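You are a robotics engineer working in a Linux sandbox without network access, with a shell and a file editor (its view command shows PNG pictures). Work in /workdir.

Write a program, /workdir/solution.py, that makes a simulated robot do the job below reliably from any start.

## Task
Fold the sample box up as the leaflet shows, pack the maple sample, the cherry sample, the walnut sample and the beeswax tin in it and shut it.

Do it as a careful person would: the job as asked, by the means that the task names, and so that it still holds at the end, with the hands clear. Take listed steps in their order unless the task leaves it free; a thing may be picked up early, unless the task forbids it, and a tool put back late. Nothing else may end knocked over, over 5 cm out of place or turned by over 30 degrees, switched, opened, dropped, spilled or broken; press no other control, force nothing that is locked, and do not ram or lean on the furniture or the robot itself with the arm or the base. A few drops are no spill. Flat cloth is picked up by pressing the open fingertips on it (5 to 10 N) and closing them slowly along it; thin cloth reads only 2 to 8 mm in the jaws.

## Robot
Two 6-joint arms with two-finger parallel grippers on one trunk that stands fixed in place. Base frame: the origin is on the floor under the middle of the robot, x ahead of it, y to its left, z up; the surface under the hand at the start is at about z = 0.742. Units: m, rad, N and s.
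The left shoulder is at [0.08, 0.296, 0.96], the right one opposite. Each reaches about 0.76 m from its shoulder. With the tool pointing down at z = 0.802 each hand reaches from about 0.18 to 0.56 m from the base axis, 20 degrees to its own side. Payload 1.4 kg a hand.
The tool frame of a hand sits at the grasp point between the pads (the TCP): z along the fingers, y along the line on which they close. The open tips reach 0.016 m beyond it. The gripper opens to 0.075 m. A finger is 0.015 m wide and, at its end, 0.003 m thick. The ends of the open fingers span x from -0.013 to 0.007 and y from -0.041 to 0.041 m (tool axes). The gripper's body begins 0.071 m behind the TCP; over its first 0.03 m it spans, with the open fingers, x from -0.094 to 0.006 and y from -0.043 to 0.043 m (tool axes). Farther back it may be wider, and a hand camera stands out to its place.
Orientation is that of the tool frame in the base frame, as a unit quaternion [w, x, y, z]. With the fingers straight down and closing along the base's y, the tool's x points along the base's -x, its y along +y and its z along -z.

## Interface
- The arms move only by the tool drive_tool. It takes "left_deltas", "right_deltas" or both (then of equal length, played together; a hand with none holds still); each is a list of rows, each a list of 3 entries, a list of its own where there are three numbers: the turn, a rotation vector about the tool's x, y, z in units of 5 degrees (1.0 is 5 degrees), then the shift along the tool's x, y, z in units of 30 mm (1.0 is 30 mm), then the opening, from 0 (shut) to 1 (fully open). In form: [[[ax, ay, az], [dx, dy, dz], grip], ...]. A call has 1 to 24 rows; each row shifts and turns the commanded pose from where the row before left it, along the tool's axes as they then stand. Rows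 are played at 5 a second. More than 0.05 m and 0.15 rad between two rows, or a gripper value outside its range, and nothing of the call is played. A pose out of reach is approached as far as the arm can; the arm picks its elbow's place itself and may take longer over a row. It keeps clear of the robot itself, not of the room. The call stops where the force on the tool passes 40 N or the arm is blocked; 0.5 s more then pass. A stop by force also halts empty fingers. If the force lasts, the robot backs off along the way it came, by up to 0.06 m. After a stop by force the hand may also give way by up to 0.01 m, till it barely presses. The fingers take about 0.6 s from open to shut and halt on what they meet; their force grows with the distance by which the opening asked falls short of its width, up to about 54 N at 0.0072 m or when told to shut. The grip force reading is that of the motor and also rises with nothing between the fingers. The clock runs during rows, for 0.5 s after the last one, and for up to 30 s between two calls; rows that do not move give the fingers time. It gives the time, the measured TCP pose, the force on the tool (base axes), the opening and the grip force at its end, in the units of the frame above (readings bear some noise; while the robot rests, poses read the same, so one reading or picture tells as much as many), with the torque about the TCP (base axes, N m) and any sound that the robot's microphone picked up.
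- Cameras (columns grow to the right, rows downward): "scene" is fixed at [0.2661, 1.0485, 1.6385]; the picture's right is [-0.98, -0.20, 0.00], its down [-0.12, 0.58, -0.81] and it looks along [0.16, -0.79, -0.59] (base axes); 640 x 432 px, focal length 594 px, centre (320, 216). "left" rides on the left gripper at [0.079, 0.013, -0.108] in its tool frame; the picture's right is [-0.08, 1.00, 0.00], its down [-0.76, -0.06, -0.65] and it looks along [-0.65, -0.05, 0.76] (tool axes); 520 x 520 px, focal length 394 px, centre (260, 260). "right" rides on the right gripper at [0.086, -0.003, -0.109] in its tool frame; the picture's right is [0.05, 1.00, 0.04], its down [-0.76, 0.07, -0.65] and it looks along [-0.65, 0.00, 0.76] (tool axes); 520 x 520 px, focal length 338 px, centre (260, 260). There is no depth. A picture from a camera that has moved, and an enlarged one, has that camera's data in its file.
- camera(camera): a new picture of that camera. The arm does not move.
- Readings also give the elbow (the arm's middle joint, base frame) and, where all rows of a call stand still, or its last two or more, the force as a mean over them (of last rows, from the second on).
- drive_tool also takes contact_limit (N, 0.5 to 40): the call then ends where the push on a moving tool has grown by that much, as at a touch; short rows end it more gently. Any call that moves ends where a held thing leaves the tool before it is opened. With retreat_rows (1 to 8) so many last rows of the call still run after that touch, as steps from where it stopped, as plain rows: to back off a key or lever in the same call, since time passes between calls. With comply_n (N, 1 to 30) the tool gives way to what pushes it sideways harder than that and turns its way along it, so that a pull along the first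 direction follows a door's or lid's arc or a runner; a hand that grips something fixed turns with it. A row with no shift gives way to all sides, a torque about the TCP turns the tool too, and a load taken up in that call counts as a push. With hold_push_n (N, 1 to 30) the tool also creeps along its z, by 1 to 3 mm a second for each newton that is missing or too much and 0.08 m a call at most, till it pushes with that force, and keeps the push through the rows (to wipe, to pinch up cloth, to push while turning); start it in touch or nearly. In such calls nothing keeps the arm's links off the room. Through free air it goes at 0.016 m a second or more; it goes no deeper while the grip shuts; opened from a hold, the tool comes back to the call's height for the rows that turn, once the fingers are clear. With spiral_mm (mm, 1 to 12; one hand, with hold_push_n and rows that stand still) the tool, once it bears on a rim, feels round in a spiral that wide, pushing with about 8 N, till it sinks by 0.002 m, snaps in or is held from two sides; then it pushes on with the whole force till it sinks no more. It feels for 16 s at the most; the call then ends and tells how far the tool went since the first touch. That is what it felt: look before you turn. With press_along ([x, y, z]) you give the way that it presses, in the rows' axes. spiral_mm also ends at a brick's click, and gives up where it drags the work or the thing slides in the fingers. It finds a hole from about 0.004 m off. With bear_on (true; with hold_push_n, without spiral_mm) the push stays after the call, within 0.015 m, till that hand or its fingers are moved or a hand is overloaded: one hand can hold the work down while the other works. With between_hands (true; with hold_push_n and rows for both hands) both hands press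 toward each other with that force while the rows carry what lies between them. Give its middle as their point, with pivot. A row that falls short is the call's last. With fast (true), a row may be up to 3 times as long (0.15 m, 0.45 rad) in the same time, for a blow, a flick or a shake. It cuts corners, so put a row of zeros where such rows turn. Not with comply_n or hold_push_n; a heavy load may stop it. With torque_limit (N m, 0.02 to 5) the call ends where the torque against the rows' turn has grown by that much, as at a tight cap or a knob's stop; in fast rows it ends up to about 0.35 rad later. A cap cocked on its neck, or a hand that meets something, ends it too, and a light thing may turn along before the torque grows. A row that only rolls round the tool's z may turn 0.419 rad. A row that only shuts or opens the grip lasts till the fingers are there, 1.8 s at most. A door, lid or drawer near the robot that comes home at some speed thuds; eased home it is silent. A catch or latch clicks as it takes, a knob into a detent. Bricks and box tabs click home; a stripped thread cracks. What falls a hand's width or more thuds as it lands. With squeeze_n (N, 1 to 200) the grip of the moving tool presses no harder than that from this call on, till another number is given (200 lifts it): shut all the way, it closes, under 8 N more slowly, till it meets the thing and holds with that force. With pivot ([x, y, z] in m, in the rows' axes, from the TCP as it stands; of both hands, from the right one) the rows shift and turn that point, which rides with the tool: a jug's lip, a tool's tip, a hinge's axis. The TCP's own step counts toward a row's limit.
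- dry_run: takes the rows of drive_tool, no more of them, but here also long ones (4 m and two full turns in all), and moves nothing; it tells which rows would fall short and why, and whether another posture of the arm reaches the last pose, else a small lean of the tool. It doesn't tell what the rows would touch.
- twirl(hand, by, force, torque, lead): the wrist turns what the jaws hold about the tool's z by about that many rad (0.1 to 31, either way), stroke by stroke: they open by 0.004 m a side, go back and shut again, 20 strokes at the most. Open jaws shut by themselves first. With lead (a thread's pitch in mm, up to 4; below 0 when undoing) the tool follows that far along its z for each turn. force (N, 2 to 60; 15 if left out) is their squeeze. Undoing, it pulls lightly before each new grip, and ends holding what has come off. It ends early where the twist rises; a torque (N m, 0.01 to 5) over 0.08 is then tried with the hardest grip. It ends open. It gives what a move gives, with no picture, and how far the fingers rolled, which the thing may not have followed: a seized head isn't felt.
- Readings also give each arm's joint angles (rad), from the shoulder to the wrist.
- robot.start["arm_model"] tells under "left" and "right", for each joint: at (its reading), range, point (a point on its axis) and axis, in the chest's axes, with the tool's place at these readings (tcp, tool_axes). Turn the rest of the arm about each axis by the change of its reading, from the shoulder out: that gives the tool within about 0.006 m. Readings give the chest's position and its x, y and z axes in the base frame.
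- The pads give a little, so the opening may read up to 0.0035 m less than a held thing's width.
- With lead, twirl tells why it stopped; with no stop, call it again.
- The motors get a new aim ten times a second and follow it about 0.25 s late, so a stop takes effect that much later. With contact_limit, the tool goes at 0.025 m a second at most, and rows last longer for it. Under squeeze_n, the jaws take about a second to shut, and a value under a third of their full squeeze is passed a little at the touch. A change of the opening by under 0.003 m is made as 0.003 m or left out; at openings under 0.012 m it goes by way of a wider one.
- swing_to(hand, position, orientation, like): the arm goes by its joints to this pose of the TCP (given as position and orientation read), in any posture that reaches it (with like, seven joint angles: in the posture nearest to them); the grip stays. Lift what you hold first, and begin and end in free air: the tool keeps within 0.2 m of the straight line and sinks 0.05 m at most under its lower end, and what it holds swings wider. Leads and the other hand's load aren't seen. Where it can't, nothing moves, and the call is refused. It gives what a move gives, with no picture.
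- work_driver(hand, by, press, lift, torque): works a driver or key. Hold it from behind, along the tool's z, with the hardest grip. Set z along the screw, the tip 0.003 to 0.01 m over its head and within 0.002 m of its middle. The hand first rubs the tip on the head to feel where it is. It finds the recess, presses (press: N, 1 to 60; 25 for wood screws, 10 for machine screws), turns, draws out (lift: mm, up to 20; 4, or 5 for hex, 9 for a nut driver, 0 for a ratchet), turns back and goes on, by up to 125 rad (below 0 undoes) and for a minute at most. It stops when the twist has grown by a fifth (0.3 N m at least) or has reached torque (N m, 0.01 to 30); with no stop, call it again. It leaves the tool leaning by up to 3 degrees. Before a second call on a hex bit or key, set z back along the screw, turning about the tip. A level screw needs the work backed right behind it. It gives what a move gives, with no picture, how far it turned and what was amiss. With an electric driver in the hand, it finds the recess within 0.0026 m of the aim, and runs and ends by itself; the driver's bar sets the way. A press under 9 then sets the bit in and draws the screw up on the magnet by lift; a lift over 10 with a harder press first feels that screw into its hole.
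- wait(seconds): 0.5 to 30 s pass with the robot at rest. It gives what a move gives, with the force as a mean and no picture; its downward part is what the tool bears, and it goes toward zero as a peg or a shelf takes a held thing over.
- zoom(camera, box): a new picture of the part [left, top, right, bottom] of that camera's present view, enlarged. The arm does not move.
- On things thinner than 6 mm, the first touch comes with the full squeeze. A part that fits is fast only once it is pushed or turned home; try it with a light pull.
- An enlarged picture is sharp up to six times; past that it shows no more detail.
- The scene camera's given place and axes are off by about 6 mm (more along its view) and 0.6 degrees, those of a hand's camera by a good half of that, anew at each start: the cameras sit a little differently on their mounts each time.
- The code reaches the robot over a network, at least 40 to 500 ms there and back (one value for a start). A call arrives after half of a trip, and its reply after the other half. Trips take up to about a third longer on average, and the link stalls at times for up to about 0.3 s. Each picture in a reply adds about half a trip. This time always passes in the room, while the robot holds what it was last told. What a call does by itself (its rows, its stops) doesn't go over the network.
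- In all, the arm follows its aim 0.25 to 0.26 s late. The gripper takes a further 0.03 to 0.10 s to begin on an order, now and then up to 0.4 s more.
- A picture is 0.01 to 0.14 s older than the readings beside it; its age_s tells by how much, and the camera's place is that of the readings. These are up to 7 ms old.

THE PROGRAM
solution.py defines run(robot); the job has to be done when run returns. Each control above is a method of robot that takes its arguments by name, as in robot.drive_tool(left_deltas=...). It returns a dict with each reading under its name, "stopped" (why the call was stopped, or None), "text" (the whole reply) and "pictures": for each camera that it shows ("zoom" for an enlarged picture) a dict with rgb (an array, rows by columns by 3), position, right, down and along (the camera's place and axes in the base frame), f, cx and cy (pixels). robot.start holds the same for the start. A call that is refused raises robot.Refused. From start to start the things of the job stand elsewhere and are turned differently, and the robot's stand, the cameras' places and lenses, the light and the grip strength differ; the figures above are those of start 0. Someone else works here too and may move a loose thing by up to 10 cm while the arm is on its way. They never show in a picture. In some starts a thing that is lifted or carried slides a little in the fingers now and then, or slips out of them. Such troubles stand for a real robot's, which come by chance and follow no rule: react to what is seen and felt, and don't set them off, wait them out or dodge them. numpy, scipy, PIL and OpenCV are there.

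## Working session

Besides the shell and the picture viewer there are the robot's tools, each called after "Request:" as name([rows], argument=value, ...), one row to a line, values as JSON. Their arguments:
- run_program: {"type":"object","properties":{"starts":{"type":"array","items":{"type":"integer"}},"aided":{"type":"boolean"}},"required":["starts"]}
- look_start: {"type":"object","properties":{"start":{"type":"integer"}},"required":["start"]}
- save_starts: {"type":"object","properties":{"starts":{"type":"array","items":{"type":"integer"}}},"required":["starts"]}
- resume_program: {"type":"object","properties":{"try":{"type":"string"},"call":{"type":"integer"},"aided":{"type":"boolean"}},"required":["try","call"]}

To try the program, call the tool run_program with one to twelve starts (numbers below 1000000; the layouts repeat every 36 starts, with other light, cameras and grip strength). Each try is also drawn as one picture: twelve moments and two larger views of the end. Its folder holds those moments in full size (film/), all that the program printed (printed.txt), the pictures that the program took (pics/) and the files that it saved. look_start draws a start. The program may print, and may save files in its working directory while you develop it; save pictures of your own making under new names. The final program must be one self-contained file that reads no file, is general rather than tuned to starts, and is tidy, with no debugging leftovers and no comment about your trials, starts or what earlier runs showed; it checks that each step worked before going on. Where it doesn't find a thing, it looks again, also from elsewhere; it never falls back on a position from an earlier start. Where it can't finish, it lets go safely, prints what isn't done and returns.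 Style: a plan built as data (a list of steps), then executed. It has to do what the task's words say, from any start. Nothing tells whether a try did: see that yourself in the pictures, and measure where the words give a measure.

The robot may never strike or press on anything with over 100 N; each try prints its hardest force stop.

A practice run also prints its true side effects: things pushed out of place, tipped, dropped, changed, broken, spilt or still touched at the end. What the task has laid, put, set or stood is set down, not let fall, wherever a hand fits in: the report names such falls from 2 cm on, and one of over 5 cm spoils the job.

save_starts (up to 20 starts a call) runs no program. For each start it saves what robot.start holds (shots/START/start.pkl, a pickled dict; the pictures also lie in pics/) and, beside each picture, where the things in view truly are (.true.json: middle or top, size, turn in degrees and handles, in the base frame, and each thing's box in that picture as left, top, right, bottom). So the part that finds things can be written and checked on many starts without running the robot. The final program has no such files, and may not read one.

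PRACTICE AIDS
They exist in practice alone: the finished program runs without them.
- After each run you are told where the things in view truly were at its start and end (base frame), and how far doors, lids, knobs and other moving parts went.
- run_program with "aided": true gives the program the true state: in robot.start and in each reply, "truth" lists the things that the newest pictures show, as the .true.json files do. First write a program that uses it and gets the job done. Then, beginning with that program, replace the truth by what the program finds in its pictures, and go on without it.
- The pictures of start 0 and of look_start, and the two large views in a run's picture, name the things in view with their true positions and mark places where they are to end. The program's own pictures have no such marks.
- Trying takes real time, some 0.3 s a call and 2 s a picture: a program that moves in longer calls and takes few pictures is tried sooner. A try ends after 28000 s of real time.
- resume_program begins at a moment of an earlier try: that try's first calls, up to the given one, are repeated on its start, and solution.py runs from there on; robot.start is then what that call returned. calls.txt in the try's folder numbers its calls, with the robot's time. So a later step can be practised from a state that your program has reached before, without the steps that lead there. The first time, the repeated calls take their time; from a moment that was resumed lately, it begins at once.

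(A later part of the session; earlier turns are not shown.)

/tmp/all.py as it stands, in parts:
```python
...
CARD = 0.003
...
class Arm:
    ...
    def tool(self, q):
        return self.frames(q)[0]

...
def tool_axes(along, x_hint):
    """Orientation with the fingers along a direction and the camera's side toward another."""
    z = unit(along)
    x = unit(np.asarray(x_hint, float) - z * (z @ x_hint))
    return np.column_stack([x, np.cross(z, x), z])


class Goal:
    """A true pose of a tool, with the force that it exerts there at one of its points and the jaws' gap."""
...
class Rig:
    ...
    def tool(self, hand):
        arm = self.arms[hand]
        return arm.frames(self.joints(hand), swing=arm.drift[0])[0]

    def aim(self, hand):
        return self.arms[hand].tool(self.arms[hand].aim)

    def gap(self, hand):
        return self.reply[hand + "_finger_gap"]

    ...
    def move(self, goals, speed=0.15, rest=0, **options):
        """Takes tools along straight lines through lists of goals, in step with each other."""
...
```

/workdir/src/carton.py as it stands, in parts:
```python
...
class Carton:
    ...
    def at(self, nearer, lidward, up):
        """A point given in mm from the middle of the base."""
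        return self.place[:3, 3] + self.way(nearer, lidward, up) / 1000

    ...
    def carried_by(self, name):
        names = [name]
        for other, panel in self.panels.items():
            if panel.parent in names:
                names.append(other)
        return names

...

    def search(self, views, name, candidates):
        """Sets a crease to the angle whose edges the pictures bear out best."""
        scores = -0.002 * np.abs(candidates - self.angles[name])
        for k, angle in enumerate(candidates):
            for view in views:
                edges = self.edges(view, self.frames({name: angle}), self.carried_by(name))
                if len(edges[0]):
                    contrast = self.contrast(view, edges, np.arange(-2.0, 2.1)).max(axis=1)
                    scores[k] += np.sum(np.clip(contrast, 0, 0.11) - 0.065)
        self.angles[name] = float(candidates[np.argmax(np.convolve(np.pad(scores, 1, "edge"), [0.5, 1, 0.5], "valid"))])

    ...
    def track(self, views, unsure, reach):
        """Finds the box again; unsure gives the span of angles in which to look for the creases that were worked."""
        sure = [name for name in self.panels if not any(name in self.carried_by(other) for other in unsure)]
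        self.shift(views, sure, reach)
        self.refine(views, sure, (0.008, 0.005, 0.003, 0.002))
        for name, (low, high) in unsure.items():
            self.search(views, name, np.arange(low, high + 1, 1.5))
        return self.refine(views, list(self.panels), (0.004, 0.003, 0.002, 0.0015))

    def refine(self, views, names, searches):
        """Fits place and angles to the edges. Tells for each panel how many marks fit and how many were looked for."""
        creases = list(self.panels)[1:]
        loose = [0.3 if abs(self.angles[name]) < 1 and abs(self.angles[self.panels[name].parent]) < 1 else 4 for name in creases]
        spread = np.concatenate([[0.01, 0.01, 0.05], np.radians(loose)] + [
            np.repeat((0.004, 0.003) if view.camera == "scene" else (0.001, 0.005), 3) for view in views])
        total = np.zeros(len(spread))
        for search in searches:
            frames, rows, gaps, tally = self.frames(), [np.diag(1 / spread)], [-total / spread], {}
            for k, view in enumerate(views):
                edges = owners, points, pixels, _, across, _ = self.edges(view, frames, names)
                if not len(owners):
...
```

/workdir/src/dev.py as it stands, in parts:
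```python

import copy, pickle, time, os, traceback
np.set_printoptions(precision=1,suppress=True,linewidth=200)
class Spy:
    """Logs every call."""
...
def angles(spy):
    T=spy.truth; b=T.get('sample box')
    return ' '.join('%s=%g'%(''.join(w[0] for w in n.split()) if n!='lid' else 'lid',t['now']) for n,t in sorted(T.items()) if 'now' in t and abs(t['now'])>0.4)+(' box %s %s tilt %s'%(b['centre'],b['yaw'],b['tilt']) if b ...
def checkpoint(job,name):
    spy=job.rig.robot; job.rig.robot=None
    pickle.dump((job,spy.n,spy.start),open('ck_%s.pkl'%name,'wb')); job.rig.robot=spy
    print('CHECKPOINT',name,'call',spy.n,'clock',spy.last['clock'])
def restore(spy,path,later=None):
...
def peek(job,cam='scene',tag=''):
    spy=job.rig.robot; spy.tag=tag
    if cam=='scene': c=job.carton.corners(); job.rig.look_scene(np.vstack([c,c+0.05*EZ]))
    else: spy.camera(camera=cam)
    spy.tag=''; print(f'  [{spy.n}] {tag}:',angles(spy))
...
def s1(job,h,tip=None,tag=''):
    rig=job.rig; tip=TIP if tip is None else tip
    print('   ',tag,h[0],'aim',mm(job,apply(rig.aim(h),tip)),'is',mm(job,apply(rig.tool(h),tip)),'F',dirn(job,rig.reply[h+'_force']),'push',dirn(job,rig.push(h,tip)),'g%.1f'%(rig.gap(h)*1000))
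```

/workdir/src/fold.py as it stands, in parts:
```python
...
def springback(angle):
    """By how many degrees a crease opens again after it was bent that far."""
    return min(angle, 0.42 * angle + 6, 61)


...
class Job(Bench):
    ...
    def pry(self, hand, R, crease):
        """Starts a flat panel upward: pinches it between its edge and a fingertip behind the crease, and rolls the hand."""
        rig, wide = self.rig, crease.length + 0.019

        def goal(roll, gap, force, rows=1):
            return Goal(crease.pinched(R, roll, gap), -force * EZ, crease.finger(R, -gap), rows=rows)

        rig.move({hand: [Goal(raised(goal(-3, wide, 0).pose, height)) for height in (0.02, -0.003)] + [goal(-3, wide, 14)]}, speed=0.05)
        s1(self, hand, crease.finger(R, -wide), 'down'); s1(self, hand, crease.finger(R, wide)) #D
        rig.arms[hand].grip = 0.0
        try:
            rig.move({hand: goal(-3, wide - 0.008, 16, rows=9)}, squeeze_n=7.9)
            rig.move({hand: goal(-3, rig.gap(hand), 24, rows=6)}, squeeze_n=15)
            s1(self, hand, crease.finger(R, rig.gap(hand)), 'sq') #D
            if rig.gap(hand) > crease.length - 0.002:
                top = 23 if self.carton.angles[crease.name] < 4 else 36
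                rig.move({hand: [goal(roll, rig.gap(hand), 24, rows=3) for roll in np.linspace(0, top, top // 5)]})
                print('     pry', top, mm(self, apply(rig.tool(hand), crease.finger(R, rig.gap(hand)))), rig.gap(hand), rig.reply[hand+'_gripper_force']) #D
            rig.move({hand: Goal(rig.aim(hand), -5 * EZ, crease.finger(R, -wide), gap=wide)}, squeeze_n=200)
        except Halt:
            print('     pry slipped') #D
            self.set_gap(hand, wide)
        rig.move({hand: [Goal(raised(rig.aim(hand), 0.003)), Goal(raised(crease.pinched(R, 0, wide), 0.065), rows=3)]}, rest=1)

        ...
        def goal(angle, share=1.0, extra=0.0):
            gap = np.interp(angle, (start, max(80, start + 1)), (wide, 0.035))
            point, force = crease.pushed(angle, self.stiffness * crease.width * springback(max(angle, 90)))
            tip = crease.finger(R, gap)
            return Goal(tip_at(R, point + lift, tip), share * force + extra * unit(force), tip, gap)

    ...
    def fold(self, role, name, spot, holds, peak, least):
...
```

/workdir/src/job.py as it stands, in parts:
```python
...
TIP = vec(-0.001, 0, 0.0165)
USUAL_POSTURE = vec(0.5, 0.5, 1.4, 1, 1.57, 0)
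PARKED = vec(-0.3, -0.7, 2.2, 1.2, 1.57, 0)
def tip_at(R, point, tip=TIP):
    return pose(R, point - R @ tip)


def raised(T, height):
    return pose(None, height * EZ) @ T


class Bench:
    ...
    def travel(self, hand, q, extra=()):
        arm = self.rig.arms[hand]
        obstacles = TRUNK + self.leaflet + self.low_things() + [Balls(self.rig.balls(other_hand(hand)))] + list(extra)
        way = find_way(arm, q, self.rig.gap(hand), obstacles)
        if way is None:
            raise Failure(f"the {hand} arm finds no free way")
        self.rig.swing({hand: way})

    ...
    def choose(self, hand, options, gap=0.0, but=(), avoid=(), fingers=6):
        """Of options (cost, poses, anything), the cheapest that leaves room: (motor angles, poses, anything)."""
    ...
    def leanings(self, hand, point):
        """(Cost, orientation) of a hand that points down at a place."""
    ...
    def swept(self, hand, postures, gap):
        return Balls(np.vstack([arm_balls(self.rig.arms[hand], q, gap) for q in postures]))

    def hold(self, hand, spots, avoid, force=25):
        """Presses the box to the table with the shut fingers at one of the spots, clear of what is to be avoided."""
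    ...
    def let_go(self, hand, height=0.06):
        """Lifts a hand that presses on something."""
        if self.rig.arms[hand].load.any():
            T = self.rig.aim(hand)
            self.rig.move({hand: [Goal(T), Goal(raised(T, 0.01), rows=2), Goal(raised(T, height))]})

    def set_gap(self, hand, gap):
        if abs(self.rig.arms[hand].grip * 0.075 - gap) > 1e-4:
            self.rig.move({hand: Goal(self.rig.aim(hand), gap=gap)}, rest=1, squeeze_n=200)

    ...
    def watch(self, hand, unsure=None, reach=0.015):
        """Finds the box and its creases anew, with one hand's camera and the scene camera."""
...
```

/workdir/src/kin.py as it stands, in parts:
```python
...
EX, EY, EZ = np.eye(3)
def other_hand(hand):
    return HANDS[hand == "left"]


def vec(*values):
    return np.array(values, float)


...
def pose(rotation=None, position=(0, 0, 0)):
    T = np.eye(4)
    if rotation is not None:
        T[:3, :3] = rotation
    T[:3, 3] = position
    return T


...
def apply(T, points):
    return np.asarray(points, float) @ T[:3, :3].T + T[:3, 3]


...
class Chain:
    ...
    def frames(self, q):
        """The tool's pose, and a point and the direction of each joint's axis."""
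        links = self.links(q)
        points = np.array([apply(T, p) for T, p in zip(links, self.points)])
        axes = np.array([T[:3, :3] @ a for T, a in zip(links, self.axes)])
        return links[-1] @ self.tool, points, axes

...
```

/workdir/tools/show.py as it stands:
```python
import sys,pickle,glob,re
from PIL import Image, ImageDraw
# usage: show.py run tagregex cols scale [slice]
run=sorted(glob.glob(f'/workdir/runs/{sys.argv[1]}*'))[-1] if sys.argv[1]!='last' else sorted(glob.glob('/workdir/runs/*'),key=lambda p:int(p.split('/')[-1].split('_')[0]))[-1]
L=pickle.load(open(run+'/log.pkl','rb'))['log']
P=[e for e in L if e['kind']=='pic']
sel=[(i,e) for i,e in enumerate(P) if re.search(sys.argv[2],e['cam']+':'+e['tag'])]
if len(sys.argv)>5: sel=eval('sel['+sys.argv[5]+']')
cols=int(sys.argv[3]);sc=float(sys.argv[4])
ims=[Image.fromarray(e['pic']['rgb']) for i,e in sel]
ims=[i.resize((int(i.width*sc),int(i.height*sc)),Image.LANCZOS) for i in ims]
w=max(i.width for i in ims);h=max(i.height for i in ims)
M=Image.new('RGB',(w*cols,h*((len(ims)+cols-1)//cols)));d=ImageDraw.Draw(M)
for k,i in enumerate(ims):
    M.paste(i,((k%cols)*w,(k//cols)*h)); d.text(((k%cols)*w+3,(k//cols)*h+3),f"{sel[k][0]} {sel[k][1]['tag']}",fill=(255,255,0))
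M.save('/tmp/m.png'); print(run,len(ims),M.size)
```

Request:
resume_program(try="037_start12", call=86, aided=true)

```text
start 12: the program ran to its end; ended at 492 s after 115 calls; force stops 0; side effects: sample box is still touched; picture: runs/039_start12/film.png
truly, at the start (base frame, m): sample box middle [0.47, 0.077, 0.736], turned -169.0 degrees; maple sample middle [0.347, 0.424, 0.743], turned 20.0 degrees; sample box inside top [0.47, 0.075, 0.737], turned -169.0 degrees; cherry sample middle [0.718, 0.369, 0.743], turned -112.0 degrees; walnut sample middle [0.46, 0.465, 0.743], turned 63.0 degrees; beeswax tin middle [0.41, -0.308, 0.743], turned -160.0 degrees; sample box right front ear middle [0.33, 0.159, 0.736], turned to -0.0 degrees (shut 90.0, open 0.0); sample box right back ear middle [0.37, -0.051, 0.736], turned to 0.0 degrees (shut 90.0, open 0.0); sample box right side middle [0.35, 0.054, 0.736], turned to 0.0 degrees (shut 90.0, open 0.0); sample box inner wall middle [0.439, 0.238, 0.736], turned to -0.0 degrees (shut 90.0, open 0.0); sample box wall top middle [0.444, 0.21, 0.736], turned to -0.0 degrees (shut 90.0, open 0.0); sample box front wall middle [0.45, 0.182, 0.736], turned to -0.0 degrees (shut 90.0, open 0.0); sample box right lid wing middle [0.4, -0.153, 0.736], turned to 0.0 degrees (shut 90.0, open 0.0); sample box back wall middle [0.49, -0.029, 0.736], turned to -0.0 degrees (shut 90.0, open 0.0); sample box lid middle [0.509, -0.129, 0.736], turned to 0.0 degrees (shut 90.0, open 0.0); sample box left front ear middle [0.57, 0.205, 0.736], turned to -0.0 degrees (shut 90.0, open 0.0)
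truly, at the end (base frame, m): sample box middle [0.4, 0.075, 0.736], turned -178.0 degrees; maple sample middle [0.347, 0.424, 0.743], turned 20.0 degrees; sample box inside top [0.4, 0.073, 0.737], turned -178.0 degrees; cherry sample middle [0.718, 0.369, 0.743], turned -112.0 degrees; walnut sample middle [0.46, 0.465, 0.743], turned 63.0 degrees; beeswax tin middle [0.41, -0.308, 0.743], turned -160.0 degrees; sample box right back ear middle [0.303, -0.035, 0.761], turned to -1.0 degrees (shut 90.0, open 0.0); sample box back wall middle [0.403, -0.032, 0.736], turned to 0.0 degrees (shut 90.0, open 0.0); sample box right side middle [0.3, 0.072, 0.761], turned to 81.6 degrees (shut 90.0, open 0.0); sample box left side middle [0.502, 0.078, 0.761], turned to 78.9 degrees (shut 90.0, open 0.0); sample box left front ear middle [0.499, 0.185, 0.761], turned to -1.4 degrees (shut 90.0, open 0.0); sample box lid middle [0.406, -0.134, 0.736], turned to -0.0 degrees (shut 90.0, open 0.0); sample box right lid wing middle [0.295, -0.141, 0.736], turned to 0.1 degrees (shut 90.0, open 0.0); sample box left back ear middle [0.505, -0.029, 0.761], turned to -1.4 degrees (shut 90.0, open 0.0); sample box front wall middle [0.397, 0.182, 0.736], turned to -0.0 degrees (shut 90.0, open 0.0); sample box wall top middle [0.396, 0.211, 0.736], turned to -0.0 degrees (shut 90.0, open 0.0)
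truly, parts that move: sample box right front ear turns from 90 (shut) to 0 (open) degrees: -0 at the start, -10.2 to -0 on the way, -1 at the end; sample box right back ear turns from 90 (shut) to 0 (open) degrees: 0 at the start, -1.2 to 0 on the way, -1 at the end; sample box right side turns from 90 (shut) to 0 (open) degrees: 0 at the start, 0 to 139.5 on the way, 81.6 at the end; sample box inner wall turns from 90 (shut) to 0 (open) degrees: -0 at the start, -0 to -0 on the way, -0 at the end; sample box wall top turns from 90 (shut) to 0 (open) degrees: -0 at the start, -0 to -0 on the way, -0 at the end; sample box front wall turns from 90 (shut) to 0 (open) degrees: -0 at the start, -0 to -0 on the way, -0 at the end; sample box right lid wing turns from 90 (shut) to 0 (open) degrees: 0 at the start, 0 to 0.1 on the way, 0.1 at the end; sample box back wall turns from 90 (shut) to 0 (open) degrees: -0 at the start, -0 to -0 on the way, 0 at the end
 -0.5  1. ]
     110 is 120 r 36 ff [ 3.2 -0.  -1.1] push [ 2.6 -0.2 -0.1]
     130 is 139 r 37 ff [ 3.4 -0.  -2.8] push [ 3.3 -0.6 -0.9]
     143 is 141 r 36 ff [ 2.8 -0.  -3.7] push [ 2.9 -0.1 -2.9]
     143 is 142 r 36 ff [ 3.1 -0.  -4.1] push [ 3.5 -0.2 -3.1]
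  [197] peak: lbe=-2.6 lfe=-2.6 ls=135.8 rbe=-1 rs=81.6 box [0.4, 0.075, 0.736] -178.0 tilt 0
  [201] watch ns=71(81.6)[17/34] fs=78(78.9)[74/84] fit 248/329 moved [-1.  0.] 0.0 err [4. 3. 0.] tilt 0
CHECKPOINT fs call 201 clock 490.2
................................................................................................................................................................................................................................................................................................................................................................................................................................................................................................................................................................................................................................................................................................................................................................................................................................................................................................................................................................................................................................................................................................................................................................................................................................................................................................................................................................................................................................................................................................................................................................................................................................................................................................................................................................................................................................................................................................................................................................................................................................................................................
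```

```bash
cd /workdir && ./out 110
```

```text
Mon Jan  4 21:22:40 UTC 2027
/workdir/runs/039_start12
   choose left cost 0 z [   0.    0. -100.] q [ 46.  24. 114.  46.  89. -42.] min q3 79
   choose right cost 37 z [  3.5 -64.2 -76.6] q [21. 64. 65. 39. 51. 35.] min q3 63
  [91] watch  fit 265/310 moved [0. 3.] -0.0 err [4. 3. 0.] tilt 0
    down l aim [ 86.5 -40.    1.5] is [ 88.3 -39.3  -0.3] F [-0.1  1.  13.5] push [ -0.1  -0.1 -13.5] g70.2
     l aim [156.4 -40.   -2.2] is [158.2 -39.6  -3.4] F [-0.1  1.  13.5] push [  4.    0.4 -12.8] g70.2
    sq l aim [145.2 -40.   -1.6] is [148.7 -40.   -3.1] F [ 0.8  1.  25.2] push [  6.1   0.6 -22.7] g58.1
     pry 23 [140.4 -37.4  19.9] 0.0497 7.7
  [100] watch ns=9(10.0)[70/70] fit 322/370 moved [ 1. -2.] 0.0 err [4. 0. 0.] tilt 0
    down l aim [ 86.5 -40.    1.5] is [ 87.8 -40.3  -0.2] F [ 0.8 -0.3 12.9] push [  0.1   0.  -13.5] g69.5
     l aim [156.4 -40.   -2.2] is [157.7 -40.4  -3.5] F [ 0.8 -0.3 12.9] push [  4.1   0.5 -12.7] g69.5
    sq l aim [144.  -40.   -1.5] is [147.7 -40.5  -2.8] F [ 3.7 -2.  23.7] push [  6.    0.6 -23.2] g57.0
     pry 36 [133.  -37.7  27.3] 0.0464 16.1
  [108] watch ns=25(25.3)[72/74] fit 315/365 moved [ 1. -3.] 0.0 err [ 6. -2.  0.] tilt 0
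    60 l aim [123.6 -40.   29.4] is [123.  -43.6  26.7] F [ 3.3 -0.9 -2.7] push [-3.4  1.   2.2] g46.6
     70 is 70 r 38 ff [-3.5  0.   0.6] push [-3.1  1.2  1.1]
     80 is 78 r 38 ff [-3.4  0.   0.6] push [-3.3  1.1  0.8]
     88 is 89 r 38 ff [-3.7  0.   0.1] push [-3.5  1.1 -0.9]
     99 is 110 r 40 ff [-5.3  0.  -0.8] push [-3.8  1.3 -1.1]
     120 is 126 r 41 ff [-4.1  0.  -2.3] push [-2.8  1.2 -2.7]
     136 is 141 r 42 ff [-3.3  0.  -3.4] push [-1.9  1.  -3.4]
     143 is 143 r 42 ff [-2.8  0.  -3.7] push [-2.   1.  -5.7]
  [118] peak: rfe=-2.8 rs=135.9 box [0.403, 0.073, 0.736] -179.0 tilt 0
  [122] watch ns=73(75.4)[62/93] fit 261/346 moved [4. 7.] -2.7 err [5. 0. 0.] tilt 0
     83 is 83 r 36 ff [-0.8  0.   0.1] push [-0.8  0.3  0.9]
     93 is 99 r 37 ff [-2.2  0.  -0.1] push [-1.6  0.3  0.2]
     109 is 115 r 37 ff [-3.2  0.  -1.1] push [-2.4  0.4 -0.3]
     125 is 131 r 37 ff [-3.3  0.  -2.3] push [-2.6  0.4 -0.9]
     141 is 138 r 38 ff [-2.9  0.  -3.6] push [-2.9  0.3 -4.9]
     143 is 140 r 38 ff [-3.3  0.  -4.4] push [-3.4  0.2 -5.7]
     143 is 141 r 38 ff [-3.9  0.  -5.2] push [-3.9  0.1 -6.1]
     143 is 142 r 38 ff [-4.2  0.  -5.6] push [-4.4  0.3 -6.5]
  [132] peak: rfe=-10.2 rs=139.5 box [0.403, 0.073, 0.736] -180.0 tilt 0
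  [136] watch ns=80(81.6)[71/90] fit 284/357 moved [-0. -1.] -0.0 err [ 5. -1.  0.] tilt 0
CHECKPOINT ns call 136 clock 342.4
   choose left cost 14 z [  0.   34.2 -94. ] q [ 10.  57.  63.  60.  69. 100.] min q3 60
   choose right cost 17 z [-24.2 -24.2 -94. ] q [ 39.  31. 117.  12.  87.  84.] min q3 114
  [143] watch  fit 258/320 moved [-0.  0.] 0.0 err [ 4. -2.  0.] tilt 0
    down l aim [-86.5 -40.    3.2] is [-87.3 -41.5   0.6] F [ 2.3 -0.  14.8] push [  0.1   0.  -13. ] g70.4
     l aim [-156.4  -40.    -0.5] is [-157.3  -40.6   -2.2] F [ 2.3 -0.  14.8] push [ -3.5   0.8 -14. ] g70.4
    sq l aim [-140.9  -40.     0.4] is [-146.   -42.4   -2.3] F [-3.9  0.9 21.7] push [ -4.4   1.  -24.2] g52.8
     pry 23 [-119.5  -42.5   10.6] 0.0334 0.2
  [152] watch fs=2(1.1)[42/42] fit 307/367 moved [-0.  1.] 0.0 err [ 4. -1.  0.] tilt 0
    down l aim [-86.5 -40.    3.2] is [-88.1 -40.8   0.7] F [-1.2  0.1 14. ] push [  0.4  -0.  -13.2] g70.4
     l aim [-156.4  -39.9   -0.5] is [-158.   -40.5   -2.1] F [-1.2  0.1 14. ] push [ -3.2   0.9 -14.3] g70.4
    sq l aim [-137.9  -40.     0.5] is [-145.3  -40.5   -1.7] F [-1.8 -0.3 22.8] push [ -4.1   0.9 -24. ] g49.3
     pry 23 [-115.5  -45.     6.3] 0.0231 0.0
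  [160] watch fs=4(3.5)[42/42] fit 295/356 moved [1. 1.] 0.0 err [ 4. -0.  0.] tilt 0
    down l aim [-86.5 -40.    3.2] is [-87.7 -42.4   0.7] F [ 1.4 -0.6 13.6] push [  0.4   0.4 -13.5] g70.0
     l aim [-156.4  -39.9   -0.5] is [-157.7  -41.9   -2.1] F [ 1.4 -0.6 13.6] push [ -3.4   1.2 -14.6] g70.0
    sq l aim [-138.6  -39.9    0.5] is [-144.7  -42.    -2.1] F [-3.9 -0.2 23. ] push [ -4.2   1.1 -24.4] g49.3
     pry 36 [-92.3 -47.2  -3.5] 0.0 25.6
  [168] watch fs=5(4.2)[42/42] fit 300/361 moved [-0. -1.] -0.0 err [ 4. -1.  0.] tilt 0
    down l aim [-86.5 -40.    3.2] is [-86.8 -42.3   0.7] F [ 4.8 -0.3 13.3] push [ -0.    0.5 -13.4] g70.0
     l aim [-156.4  -39.9   -0.5] is [-156.8  -41.3   -2.3] F [ 4.8 -0.3 13.3] push [ -3.7   1.3 -14.5] g70.0
    sq l aim [-138.2  -39.9    0.5] is [-145.   -43.9   -1.9] F [-2.6  0.6 23.6] push [ -3.7   1.2 -24.1] g49.5
     pry 36 [-128.2  -45.9   25.7] 0.0464 9.8
  [176] watch fs=18(18.8)[40/40] fit 298/359 moved [0. 2.] 0.1 err [4. 1. 0.] tilt 0
    60 l aim [-123.2  -40.    31.1] is [-123.2  -41.6   28. ] F [-5.9 -0.7 -2.1] push [ 4.5 -0.4  1.6] g45.3
     70 is 68 r 37 ff [ 3.5 -0.   0.6] push [ 4.  -0.3  1.4]
     78 is 76 r 37 ff [ 3.6 -0.   0.6] push [4.1 0.1 1. ]
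     86 is 85 r 38 ff [ 3.9 -0.   0.3] push [4.  0.3 0.3]
     95 is 104 r 36 ff [ 5.5  0.  -0.4] push [ 4.8  0.2 -0.3]
     114 is 123 r 37 ff [ 4.9 -0.  -2.2] push [ 4.2  0.1 -1.8]
     133 is 142 r 39 ff [ 3.4 -0.  -3.2] push [ 3.1 -0.2 -2.3]
  [185] peak: ls=134.2 rbe=-1 rs=81.6 box [0.4, 0.075, 0.736] -178.0 tilt 0
  [189] watch fs=71(71.8)[74/87] fit 248/335 moved [-3.  2.] 1.2 err [5. 2. 0.] tilt 0
     81 is 82 r 35 ff [ 0.9 -0.   0.1] push [ 1.  -0.6  1. ]
     92 is 100 r 34 ff [ 2.2 -0.  -0.1] push [ 2.  -0.5  1. ]
     110 is 120 r 36 ff [ 3.2 -0.  -1.1] push [ 2.6 -0.2 -0.1]
     130 is 139 r 37 ff [ 3.4 -0.  -2.8] push [ 3.3 -0.6 -0.9]
     143 is 141 r 36 ff [ 2.8 -0.  -3.7] push [ 2.9 -0.1 -2.9]
     143 is 142 r 36 ff [ 3.1 -0.  -4.1] push [ 3.5 -0.2 -3.1]
  [197] peak: lbe=-2.6 lfe=-2.6 ls=135.8 rbe=-1 rs=81.6 box [0.4, 0.075, 0.736] -178.0 tilt 0
  [201] watch ns=71(81.6)[17/34] fs=78(78.9)[74/84] fit 248/329 moved [-1.  0.] 0.0 err [4. 3. 0.] tilt 0
CHECKPOINT fs call 201 clock 490.2
```

```bash
cd /workdir
python3 - <<'E'
s=open('src/fold.py').read()
s=s.replace("+ [goal(-3, wide, 14)]}, speed=0.05)","+ [goal(-3, wide, 26)]}, speed=0.05)")
s=s.replace("goal(-3, wide - 0.008, 16, rows=9)","goal(-3, wide - 0.008, 26, rows=9)")
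s=s.replace("goal(-3, rig.gap(hand), 24, rows=6)}, squeeze_n=15)","goal(-3, rig.gap(hand), 26, rows=4)}, squeeze_n=11)")
s=s.replace("goal(roll, rig.gap(hand), 24, rows=3)","goal(roll, rig.gap(hand), 26, rows=3)")
s+='''
    def ear_goal(self, name, R, angle, strain):
        """Shut fingers against the outside of an ear, which holds it at an angle while its side wall gives way."""
        carton, radius, depth = self.carton, 0.040, 0.020
        ear = carton.panels[name]
        side = carton.panels[ear.parent]
        spot = ear.crease + radius * ear.out + 0.047 * side.out
        T = carton.frames({name: angle})[name]
        force = self.stiffness * 0.046 * strain / radius * T[:3, 2]
        moment = np.cross(apply(T, spot) - apply(carton.place, side.crease), force) @ carton.place[:3, :3] @ side.axis
        T = carton.frames({name: angle, ear.parent: carton.angles[ear.parent] + moment / (self.stiffness * 0.156)})[name]
        finger = (SHUT_FINGERS - TIP) @ R.T
        below = finger[finger[:, 2] < depth]
        middle = R @ vec(-0.004, 0, -0.017) / -R[2, 2]
        offset = np.max((below - middle) @ T[:3, 2]) + CARD / 2
        return Goal(tip_at(R, apply(T, spot) - offset * T[:3, 2] - middle), force, TIP - 0.015 * EZ)

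    def tuck(self, role, name, holds, peak=145, least=74):
        """Turns an ear inward, so far that it stays at about a right angle."""
        hand, rig, carton = self.hand(role), self.rig, self.carton
        side, hinge = carton.panels[name].parent, apply(carton.place, carton.panels[name].crease)
        options = []
        for cost, R in self.leanings(hand, hinge):
            poses = [self.ear_goal(name, R, angle, 0).pose for angle in (-14, 70, peak + 5)]
            options.append((cost, [raised(poses[0], 0.06)] + poses + [raised(poses[1], 0.07)], R))
        self.let_go(hand)
        postures, _, R = self.choose(hand, options, but=[name], fingers=2)
        self.hold(other_hand(hand), [carton.at(*spot, 1.5) for spot in holds], [self.swept(hand, postures, 0)])
        self.set_gap(hand, 0)
        self.travel(hand, postures[0])
        self.watch(hand, reach=0.006)
        for _ in range(4):
            start = carton.angles[name]
            first = self.ear_goal(name, R, start - 14, 0)
            rig.move({hand: [Goal(raised(first.pose, 0.045)), first]}, speed=0.08)
            way = [self.ear_goal(name, R, angle, min(angle - start, springback(angle))) for angle in np.linspace(start, peak, 12)]
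            rig.move({hand: way}, speed=0.035)
            s1(self, hand) #D
            self.settle(hand, way[-1])
            s1(self, hand) #D
            peek(self, hand, 'peak') #D
            rest = peak - springback(peak)
            way = [self.ear_goal(name, R, angle, max(0, 0.7 * (angle - rest))) for angle in np.linspace(peak, rest - 25, 6)]
            rig.move({hand: way + [Goal(raised(way[-1].pose, 0.07))]}, speed=0.06, rest=1)
            carton.angles[name] = rest
            self.watch(hand, {side: (55, 100), name: (0, 130)})
            if carton.angles[name] >= least:
                return
            peak += np.clip(least + 8 - carton.angles[name], 0, 14)
'''
open('src/fold.py','w').write(s)
s=open('src/job.py').read()
s=s.replace('''USUAL_POSTURE =''','''SHUT_FINGERS = np.array([(x + widening * run, side * (0.003 + 0.18 * run), 0.016 - run) for run in np.arange(0, 0.04, 0.003)
                         for x, widening in ((-0.006, -0.54), (0.005, 0.07)) for side in (1, -1)])
USUAL_POSTURE =''')
s=s.replace('''    def set_gap(self''','''    def settle(self, hand, goal, within=0.0012):
        """Brings a hand that has come to rest near a goal closer to it."""
        for _ in range(3):
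            lag = goal.pose[:3, 3] - self.rig.tool(hand)[:3, 3]
            if np.linalg.norm(lag) < within:
                break
            further = copy.copy(goal)
            further.pose = pose(None, np.clip(0.8 * lag, -0.006, 0.006)) @ self.rig.aim(hand)
            self.rig.move({hand: further})

    def set_gap(self''')
open('src/job.py','w').write(s)
s=open('src/kin.py').read()
if not s.startswith('import copy'): s='import copy\n\n'+s
open('src/kin.py','w').write(s)
s=open('src/carton.py').read()
s=s.replace("self.refine(views, sure, (0.008, 0.005, 0.003, 0.002))","self.refine(views, sure, (), (0.008, 0.005, 0.003, 0.002))")
s=s.replace("self.refine(views, list(self.panels), (0.004, 0.003, 0.002, 0.0015))","self.refine(views, list(self.panels), unsure, (0.004, 0.003, 0.002, 0.0015))")
s=s.replace("def refine(self, views, names, searches):","def refine(self, views, names, unsure, searches):")
s=s.replace("loose = [0.3 if abs(self.angles[name]) < 1 and abs(self.angles[self.panels[name].parent]) < 1 else 4 for name in creases]",
"""loose = [4 if name in unsure else 0.3 if max(abs(self.angles[name]), self.angles[self.panels[name].parent]) < 1 else 0.8
                 for name in creases]""")
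s=s.replace("self.search(views, name, np.arange(low, high + 1, 1.5))","""later = [moved for other in list(unsure)[k + 1:] for moved in self.carried_by(other)]
            self.search(views, name, np.arange(low, high + 1, 1.5), [moved for moved in self.carried_by(name) if moved not in later])""")
s=s.replace("for name, (low, high) in unsure.items():","for k, (name, (low, high)) in enumerate(unsure.items()):")
s=s.replace("def search(self, views, name, candidates):","def search(self, views, name, candidates, panels):").replace("self.frames({name: angle}), self.carried_by(name))","self.frames({name: angle}), panels)")
s=s.replace('"""Sets a crease to the angle whose edges the pictures bear out best."""','"""Sets a crease to the angle at which the pictures bear out these panels\' edges best."""')
open('src/carton.py','w').write(s)
E
cat > exp/a4.py <<'E'
def main(spy):
    job=restore(spy,'039/fs'); job.carton.angles['near side']=81
    job.tuck('front','far front ear',[(0,60),(0,110),(0,160),(0,210)]); checkpoint(job,'ffe')
    job.tuck('front','near front ear',[(0,60),(0,110),(0,160),(0,210)]); checkpoint(job,'nfe')
E
./mk a4
```

```text
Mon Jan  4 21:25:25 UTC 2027
```

Request:
resume_program(try="039_start12", call=201, aided=true)

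```text
start 12: the program ran to its end; ended at 687 s after 91 calls; force stops 0; side effects: sample box lid is still touched; picture: runs/040_start12/film.png
truly, at the start (base frame, m): sample box middle [0.47, 0.077, 0.736], turned -169.0 degrees; maple sample middle [0.347, 0.424, 0.743], turned 20.0 degrees; sample box inside top [0.47, 0.075, 0.737], turned -169.0 degrees; cherry sample middle [0.718, 0.369, 0.743], turned -112.0 degrees; walnut sample middle [0.46, 0.465, 0.743], turned 63.0 degrees; beeswax tin middle [0.41, -0.308, 0.743], turned -160.0 degrees; sample box right front ear middle [0.33, 0.159, 0.736], turned to -0.0 degrees (shut 90.0, open 0.0); sample box right back ear middle [0.37, -0.051, 0.736], turned to 0.0 degrees (shut 90.0, open 0.0); sample box right side middle [0.35, 0.054, 0.736], turned to 0.0 degrees (shut 90.0, open 0.0); sample box inner wall middle [0.439, 0.238, 0.736], turned to -0.0 degrees (shut 90.0, open 0.0); sample box wall top middle [0.444, 0.21, 0.736], turned to -0.0 degrees (shut 90.0, open 0.0); sample box front wall middle [0.45, 0.182, 0.736], turned to -0.0 degrees (shut 90.0, open 0.0); sample box right lid wing middle [0.4, -0.153, 0.736], turned to 0.0 degrees (shut 90.0, open 0.0); sample box back wall middle [0.49, -0.029, 0.736], turned to -0.0 degrees (shut 90.0, open 0.0); sample box lid middle [0.509, -0.129, 0.736], turned to 0.0 degrees (shut 90.0, open 0.0); sample box left front ear middle [0.57, 0.205, 0.736], turned to -0.0 degrees (shut 90.0, open 0.0)
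truly, at the end (base frame, m): sample box middle [0.4, 0.075, 0.736], turned -178.0 degrees; maple sample middle [0.347, 0.424, 0.743], turned 20.0 degrees; sample box inside top [0.4, 0.073, 0.737], turned -178.0 degrees; cherry sample middle [0.718, 0.369, 0.743], turned -112.0 degrees; walnut sample middle [0.46, 0.465, 0.743], turned 63.0 degrees; beeswax tin middle [0.41, -0.308, 0.743], turned -160.0 degrees; sample box lid middle [0.406, -0.134, 0.736], turned to 0.0 degrees (shut 90.0, open 0.0); sample box back wall middle [0.403, -0.032, 0.736], turned to -0.0 degrees (shut 90.0, open 0.0); sample box right front ear middle [0.297, 0.179, 0.761], turned to 1.3 degrees (shut 90.0, open 0.0); sample box right back ear middle [0.303, -0.035, 0.761], turned to -0.9 degrees (shut 90.0, open 0.0); sample box left back ear middle [0.512, -0.028, 0.758], turned to -1.3 degrees (shut 90.0, open 0.0); sample box left lid wing middle [0.518, -0.134, 0.736], turned to 0.1 degrees (shut 90.0, open 0.0); sample box right lid wing middle [0.295, -0.141, 0.736], turned to 0.1 degrees (shut 90.0, open 0.0); sample box right side middle [0.3, 0.072, 0.761], turned to 81.6 degrees (shut 90.0, open 0.0); sample box front wall middle [0.397, 0.182, 0.736], turned to -0.0 degrees (shut 90.0, open 0.0); sample box lid flap middle [0.409, -0.232, 0.736], turned to 0.0 degrees (shut 90.0, open 0.0)
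truly, parts that move: sample box right front ear turns from 90 (shut) to 0 (open) degrees: -0 at the start, -10.2 to 1.5 on the way, 1.3 at the end; sample box right back ear turns from 90 (shut) to 0 (open) degrees: 0 at the start, -1.2 to 0 on the way, -0.9 at the end; sample box right side turns from 90 (shut) to 0 (open) degrees: 0 at the start, 0 to 139.5 on the way, 81.6 at the end; sample box inner wall turns from 90 (shut) to 0 (open) degrees: -0 at the start, -0 to 1 on the way, 1 at the end; sample box wall top turns from 90 (shut) to 0 (open) degrees: -0 at the start, -0 to 1 on the way, 0.7 at the end; sample box front wall turns from 90 (shut) to 0 (open) degrees: -0 at the start, -0.8 to -0 on the way, -0 at the end; sample box right lid wing turns from 90 (shut) to 0 (open) degrees: 0 at the start, 0 to 0.1 on the way, 0.1 at the end; sample box back wall turns from 90 (shut) to 0 (open) degrees: -0 at the start, -0.1 to 0.2 on the way, -0 at the end
nfe=2(1.2)[27/47] fit 391/506 moved [ 0. -0.] -0.0 err [3. 1. 0.] tilt 0
     l aim [113.9 -38.1  30. ] is [132.9 -47.5  34.3] F [-0.7 -0.7  3.4] push [-0.4  0.7 -3.4] g0.0
     l aim [ 96.3 -20.3  23.5] is [137.7 -46.5  32.5] F [ 6.  -6.   5.2] push [-2.8  2.5 -5.3] g0.0
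  [289] peak: lbe=-1.3 rbe=-0.9 rfe=1.4 rs=57.1 box [0.4, 0.075, 0.736] -178.0 tilt 0
  [292] watch ns=79(81.6)[56/87] nfe=1(1.3)[33/45] fit 399/495 moved [0. 0.] -0.0 err [3. 1. 0.] tilt 0
CHECKPOINT nfe call 292 clock 685.3
................................................................................................................................................................................................................................................................................................................................................................................................................................................................................................................................................................................................................................................................................................................................................................................................................................................................................................................................................................................................................................................................................................................................................................................................................................................................................................................................................................................................................................................................................................................................................................................................................................................................................................................................................................................................................................................................................................................................................................................................................................................................................
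```

```bash
cd /workdir && ./out 60
```

```text
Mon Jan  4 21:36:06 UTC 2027
/workdir/runs/040_start12
   choose left cost 8 z [-16.4   5.8 -98.5] q [ 16.  45.  77.  52.  89. -92.] min q3 77
   choose right cost 6 z [   0.    0. -100.] q [28. 48. 83. 50. 89. 41.] min q3 79
  [209] watch  fit 226/325 moved [-0.  1.] 0.0 err [4. 3. 0.] tilt 0
     l aim [-94.1 -55.7  40.5] is [-103.9  -46.9   45.3] F [-6.   2.5 -1. ] push [-0.5  0.1 -0.8] g0.0
     l aim [-84.2 -65.2  37.9] is [-94.1 -56.2  40.3] F [-2.7  1.7 -1.4] push [0.  0.2 0.2] g0.0
  [215] peak: lbe=-1.4 lfe=1 ls=73.2 rbe=-1 wt=0.5 box [0.4, 0.075, 0.736] -178.0 tilt 0
  [218] watch fs=73(None)[45/50] ffe=1(1.0)[42/57] fit 267/382 moved [ 0. -3.] -0.1 err [ 4. -0.  0.] tilt 0
     l aim [-105.8  -49.    37.8] is [-113.9  -44.5   42.2] F [ 3.7 -1.5  0.3] push [-0.8  0.2 -1. ] g0.0
     l aim [-95.8 -55.1  35.8] is [-106.4  -47.9   37.7] F [-7.6  3.6 -1.5] push [-0.1  0.1  0.1] g0.0
  [224] peak: lbe=-1.3 lfe=0.7 ls=63 rbe=-1 wt=0.5 box [0.4, 0.075, 0.736] -178.0 tilt 0
  [227] watch fs=62(63.0)[55/61] ffe=1(0.7)[44/58] fit 273/384 moved [-1.  0.] 0.0 err [ 2. -0.  0.] tilt 0
     l aim [-120.8  -43.4   31.3] is [-129.5  -40.    34.7] F [ 9.1 -5.6  1.6] push [-0.3  0.1 -1. ] g0.0
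     l aim [-106.9  -48.8   26.4] is [-125.   -42.7   33.8] F [-7.3  3.7 -0.4] push [ 0.5 -0.2 -0.8] g0.0
  [234] peak: lbe=-1.3 ls=77.2 rbe=-1 box [0.4, 0.075, 0.736] -178.0 tilt 0
  [237] watch nbe=3(-1.0)[6/12] fs=78(78.9)[58/61] ffe=2(1.4)[44/54] fit 271/367 moved [-1. -0.] -0.0 err [ 2. -0.  0.] tilt 0
     l aim [-115.   -38.9   29.7] is [-121.6  -39.7   35.3] F [ 4.6 -2.9  1.1] push [-1.2  0.2 -1.8] g0.0
     l aim [-103.2  -40.    24. ] is [-115.8  -39.    28.4] F [-6.4  5.2 -1.4] push [-0.5  0.3 -0.8] g0.0
  [244] peak: lbe=-1.3 ls=51.4 rbe=-0.9 box [0.4, 0.075, 0.736] -178.0 tilt 0
  [247] watch nbe=5(-0.9)[5/12] fs=62(63.0)[69/76] ffe=0(0.3)[36/46] fit 261/383 moved [4. 1.] 0.2 err [5. 0. 0.] tilt 0
CHECKPOINT ffe call 247 clock 589.6
   choose left cost 0 z [   0.    0. -100.] q [ 28.  14. 125.  46.  89.  -4.] min q3 107
   choose right cost 4 z [   0.    0. -100.] q [32. 50. 78. 52. 89.  0.] min q3 74
  [253] watch  fit 412/534 moved [-0.  1.] -0.2 err [5. 1. 0.] tilt 0
     l aim [ 91.9 -55.1  40.4] is [106.9 -57.5  42.6] F [-0.8  0.   0.8] push [-0.4  1.1 -1.8] g0.0
     l aim [ 74.7 -50.8  35.6] is [ 94.3 -55.2  40.4] F [ 3.5 -3.   2.3] push [-0.6  1.3 -3.1] g0.0
  [259] peak: lbe=-1.3 rbe=-0.9 rfe=1.3 rs=107.3 wt=1 box [0.4, 0.075, 0.736] -178.0 tilt 0
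  [262] watch ns=75(81.6)[39/76] nfe=1(0.7)[20/47] fit 370/518 moved [ 0. -0.] 0.1 err [5. 1. 0.] tilt 0
     l aim [102.1 -48.9  38.8] is [116.5 -51.4  40.7] F [ 2.1 -2.3  3.5] push [-0.3  0.7 -1.9] g0.0
     l aim [ 84.8 -44.   33.4] is [106.1 -50.6  41.5] F [ 2.5 -2.6  5. ] push [-0.7  1.1 -5.7] g0.0
  [269] peak: lbe=-1.3 rbe=-0.9 rfe=1.5 rs=95 wt=0.8 box [0.4, 0.075, 0.736] -178.0 tilt 0
  [272] watch ns=74(81.6)[40/80] nfe=1(1.0)[24/47] fit 359/499 moved [-2.  1.] -0.1 err [3. 1. 0.] tilt 0
     l aim [109.1 -42.8  34.8] is [123.2 -46.8  37.1] F [ 0.7 -1.2  2.8] push [-0.2  0.5 -2.5] g0.0
     l aim [ 91.4 -34.9  28.9] is [117.  -46.9  38.4] F [ 4.3 -2.5  7.4] push [-0.9  1.3 -6.7] g0.0
  [279] peak: lbe=-1.3 rbe=-0.9 rfe=1.4 rs=82.9 box [0.4, 0.075, 0.736] -178.0 tilt 0
  [282] watch ns=78(81.6)[49/84] nfe=2(1.2)[27/47] fit 391/506 moved [ 0. -0.] -0.0 err [3. 1. 0.] tilt 0
     l aim [113.9 -38.1  30. ] is [132.9 -47.5  34.3] F [-0.7 -0.7  3.4] push [-0.4  0.7 -3.4] g0.0
     l aim [ 96.3 -20.3  23.5] is [137.7 -46.5  32.5] F [ 6.  -6.   5.2] push [-2.8  2.5 -5.3] g0.0
  [289] peak: lbe=-1.3 rbe=-0.9 rfe=1.4 rs=57.1 box [0.4, 0.075, 0.736] -178.0 tilt 0
  [292] watch ns=79(81.6)[56/87] nfe=1(1.3)[33/45] fit 399/495 moved [0. 0.] -0.0 err [3. 1. 0.] tilt 0
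CHECKPOINT nfe call 292 clock 685.3
```

```bash
cd /workdir && cat > exp/a5.py <<'E'
def main(spy):
    job=restore(spy,'039/fs'); c=job.carton; c.angles['near side']=81; rig=job.rig; hand='left'; name='near front ear'
    R=tool_axes(-EZ,c.way(0,-1,0))
    poses=[job.ear_goal(name,R,a,0).pose for a in (-14,70,150)]
    postures,_,_=job.choose(hand,[(0,[raised(poses[0],.06)]+poses,R)],but=[name],fingers=6)
    job.hold('right',[c.at(0,110,1.5),c.at(0,160,1.5)],[job.swept(hand,postures,0)])
    job.set_gap(hand,0); job.travel(hand,postures[0]); job.watch(hand,{'near side':(60,100)},reach=.006)
    checkpoint(job,'e0')
    rig.move({hand:job.ear_goal(name,R,-14,0)},speed=.08); s1(job,hand); peek(job,hand,'down')
    for a in (0,15,30,45,60,75):
        rig.move({hand:job.ear_goal(name,R,a,min(a,springback(a)))},speed=.03); s1(job,hand); print('truth' in rig.reply, end=''); peek(job,hand,'a%d'%a)
    peek(job,'scene','a')
E
./mk a5
```

```text
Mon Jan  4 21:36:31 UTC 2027
```

Request:
resume_program(try="039_start12", call=201, aided=true)

```text
start 12: the program ran to its end; ended at 529 s after 23 calls; force stops 0; side effects: sample box lid is still touched; sample box right front ear is still touched; picture: runs/041_start12/film.png
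truly, at the start (base frame, m): sample box middle [0.47, 0.077, 0.736], turned -169.0 degrees; maple sample middle [0.347, 0.424, 0.743], turned 20.0 degrees; sample box inside top [0.47, 0.075, 0.737], turned -169.0 degrees; cherry sample middle [0.718, 0.369, 0.743], turned -112.0 degrees; walnut sample middle [0.46, 0.465, 0.743], turned 63.0 degrees; beeswax tin middle [0.41, -0.308, 0.743], turned -160.0 degrees; sample box right front ear middle [0.33, 0.159, 0.736], turned to -0.0 degrees (shut 90.0, open 0.0); sample box right back ear middle [0.37, -0.051, 0.736], turned to 0.0 degrees (shut 90.0, open 0.0); sample box right side middle [0.35, 0.054, 0.736], turned to 0.0 degrees (shut 90.0, open 0.0); sample box inner wall middle [0.439, 0.238, 0.736], turned to -0.0 degrees (shut 90.0, open 0.0); sample box wall top middle [0.444, 0.21, 0.736], turned to -0.0 degrees (shut 90.0, open 0.0); sample box front wall middle [0.45, 0.182, 0.736], turned to -0.0 degrees (shut 90.0, open 0.0); sample box right lid wing middle [0.4, -0.153, 0.736], turned to 0.0 degrees (shut 90.0, open 0.0); sample box back wall middle [0.49, -0.029, 0.736], turned to -0.0 degrees (shut 90.0, open 0.0); sample box lid middle [0.509, -0.129, 0.736], turned to 0.0 degrees (shut 90.0, open 0.0); sample box left front ear middle [0.57, 0.205, 0.736], turned to -0.0 degrees (shut 90.0, open 0.0)
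truly, at the end (base frame, m): sample box middle [0.4, 0.075, 0.737], turned -178.0 degrees; maple sample middle [0.347, 0.424, 0.743], turned 20.0 degrees; sample box inside top [0.4, 0.073, 0.738], turned -178.0 degrees; cherry sample middle [0.718, 0.369, 0.743], turned -112.0 degrees; walnut sample middle [0.46, 0.465, 0.743], turned 63.0 degrees; sample box right front ear middle [0.314, 0.179, 0.761], turned to 10.0 degrees (shut 90.0, open 0.0); sample box back wall middle [0.403, -0.032, 0.736], turned to 0.8 degrees (shut 90.0, open 0.0); sample box lid middle [0.406, -0.134, 0.736], turned to 0.0 degrees (shut 90.0, open 0.0); sample box front wall middle [0.397, 0.182, 0.737], turned to -2.2 degrees (shut 90.0, open 0.0); sample box wall top middle [0.396, 0.211, 0.737], turned to 0.1 degrees (shut 90.0, open 0.0); sample box right back ear middle [0.315, -0.035, 0.76], turned to -1.0 degrees (shut 90.0, open 0.0); sample box inner wall middle [0.395, 0.239, 0.736], turned to 0.3 degrees (shut 90.0, open 0.0); sample box left back ear middle [0.505, -0.029, 0.76], turned to -1.4 degrees (shut 90.0, open 0.0); sample box right side middle [0.312, 0.072, 0.761], turned to 109.4 degrees (shut 90.0, open 0.0); sample box right lid wing middle [0.295, -0.141, 0.736], turned to 0.1 degrees (shut 90.0, open 0.0); sample box left lid wing middle [0.518, -0.134, 0.736], turned to 0.1 degrees (shut 90.0, open 0.0)
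truly, parts that move: sample box right front ear turns from 90 (shut) to 0 (open) degrees: -0 at the start, -1 to 10.1 on the way, 10 at the end; sample box right back ear turns from 90 (shut) to 0 (open) degrees: 0 at the start, -1 to 0 on the way, -1 at the end; sample box right side turns from 90 (shut) to 0 (open) degrees: 0 at the start, 0 to 109.4 on the way, 109.4 at the end; sample box inner wall turns from 90 (shut) to 0 (open) degrees: -0 at the start, -0 to 0.3 on the way, 0.3 at the end; sample box wall top turns from 90 (shut) to 0 (open) degrees: -0 at the start, -0 to 0.1 on the way, 0.1 at the end; sample box front wall turns from 90 (shut) to 0 (open) degrees: -0 at the start, -2.2 to -0 on the way, -2.2 at the end; sample box right lid wing turns from 90 (shut) to 0 (open) degrees: 0 at the start, 0 to 0.1 on the way, 0.1 at the end; sample box back wall turns from 90 (shut) to 0 (open) degrees: -0 at the start, -0 to 0.9 on the way, 0.8 at the end
3.9 -114.1   32.6] is [  84.9 -118.    31.8] F [ 4.8 -3.3  1.7] push [-1.6  1.3 -0.9] g0.0
True  [221] a60: bw=0.9 fw=-1.5 lbe=-1.4 rbe=-1 rfe=10.1 rs=106.4 box [0.4, 0.075, 0.737] -178.0 tilt 1
     l aim [  68.3 -105.4   34.5] is [  82.3 -109.8   34. ] F [ 3.7 -3.9  0.1] push [-2.   1.3 -1.7] g0.0
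True  [223] a75: bw=0.8 fw=-2.2 lbe=-1.4 rbe=-1 rfe=10 rs=109.4 box [0.4, 0.075, 0.737] -178.0 tilt 1
  [224] a: bw=0.8 fw=-2.2 lbe=-1.4 rbe=-1 rfe=10 rs=109.4 box [0.4, 0.075, 0.737] -178.0 tilt 1
................................................................................................................................................................................................................................................................................................................................................................................................................................................................................................................................................................................................................................................................................................................................................................................................................................................................................................................................................................................................................................................................................................................................................................................................................................................................................................................................................................................................................................................................................................................................................................................................................................................................................................................................................................................................................................................................................................................................................................................................................................................................................
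```

```bash
cd /workdir && ./out 30; python3 tools/show.py last 'down|a15|a45|a75' 4 0.6
```

```text
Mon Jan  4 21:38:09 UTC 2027
/workdir/runs/041_start12
   choose left cost 0 z [   0.    0. -100.] q [ 33.  10. 128.  46.  89. -56.] min q3 111
   choose right cost 2 z [   0.    0. -100.] q [32. 50. 78. 52. 89.  0.] min q3 75
  [209] watch ns=79(81.6)[2/3] fit 232/307 moved [ 1. -3.] -0.0 err [4. 0. 0.] tilt 0
CHECKPOINT e0 call 209 clock 510.9
     l aim [ 125.2 -118.3   25.1] is [ 126.1 -117.9   24.4] F [ 2.3 -1.4  2.3] push [0.  0.  0.2] g0.0
  [211] down: lbe=-1.4 rbe=-1 rfe=-1 rs=81.6 box [0.4, 0.075, 0.736] -178.0 tilt 0
     l aim [ 113.6 -122.    27.5] is [ 114.4 -120.6   27.1] F [1.2 0.2 0.6] push [-0.1  0.  -0.6] g0.0
True  [213] a0: lbe=-1.4 rbe=-1 rfe=-1 rs=81.6 box [0.4, 0.075, 0.736] -178.0 tilt 0
     l aim [ 102.2 -123.3   29.7] is [ 104.1 -121.1   29.9] F [ 5.1 -0.7 -0.7] push [-0.5 -0.2 -1.1] g0.0
True  [215] a15: lbe=-1.4 rbe=-1 rfe=4.4 rs=86.3 box [0.4, 0.075, 0.736] -178.0 tilt 0
     l aim [  92.  -122.8   30.7] is [  96.  -121.2   30.7] F [ 3.  -1.4  0.6] push [-0.7  0.1 -0.9] g0.0
True  [217] a30: lbe=-1.4 rbe=-1 rfe=7.6 rs=94.4 box [0.4, 0.075, 0.736] -178.0 tilt 0
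     l aim [  82.2 -119.9   31.5] is [  89.7 -120.3   30.2] F [ 3.2 -1.8  0.1] push [-1.4  0.6 -0.5] g0.0
True  [219] a45: lbe=-1.4 rbe=-1 rfe=10.1 rs=100.1 box [0.4, 0.075, 0.736] -178.0 tilt 0
     l aim [  73.9 -114.1   32.6] is [  84.9 -118.    31.8] F [ 4.8 -3.3  1.7] push [-1.6  1.3 -0.9] g0.0
True  [221] a60: bw=0.9 fw=-1.5 lbe=-1.4 rbe=-1 rfe=10.1 rs=106.4 box [0.4, 0.075, 0.737] -178.0 tilt 1
     l aim [  68.3 -105.4   34.5] is [  82.3 -109.8   34. ] F [ 3.7 -3.9  0.1] push [-2.   1.3 -1.7] g0.0
True  [223] a75: bw=0.8 fw=-2.2 lbe=-1.4 rbe=-1 rfe=10 rs=109.4 box [0.4, 0.075, 0.737] -178.0 tilt 1
  [224] a: bw=0.8 fw=-2.2 lbe=-1.4 rbe=-1 rfe=10 rs=109.4 box [0.4, 0.075, 0.737] -178.0 tilt 1Traceback (most recent call last):
  File "/workdir/tools/show.py", line 5, in <module>
    L=pickle.load(open(run+'/log.pkl','rb'))['log']
      ~~~~~~~~~~~^^^^^^^^^^^^^^^^^^^^^^^^^^^
ModuleNotFoundError: No module named 'sol'
```

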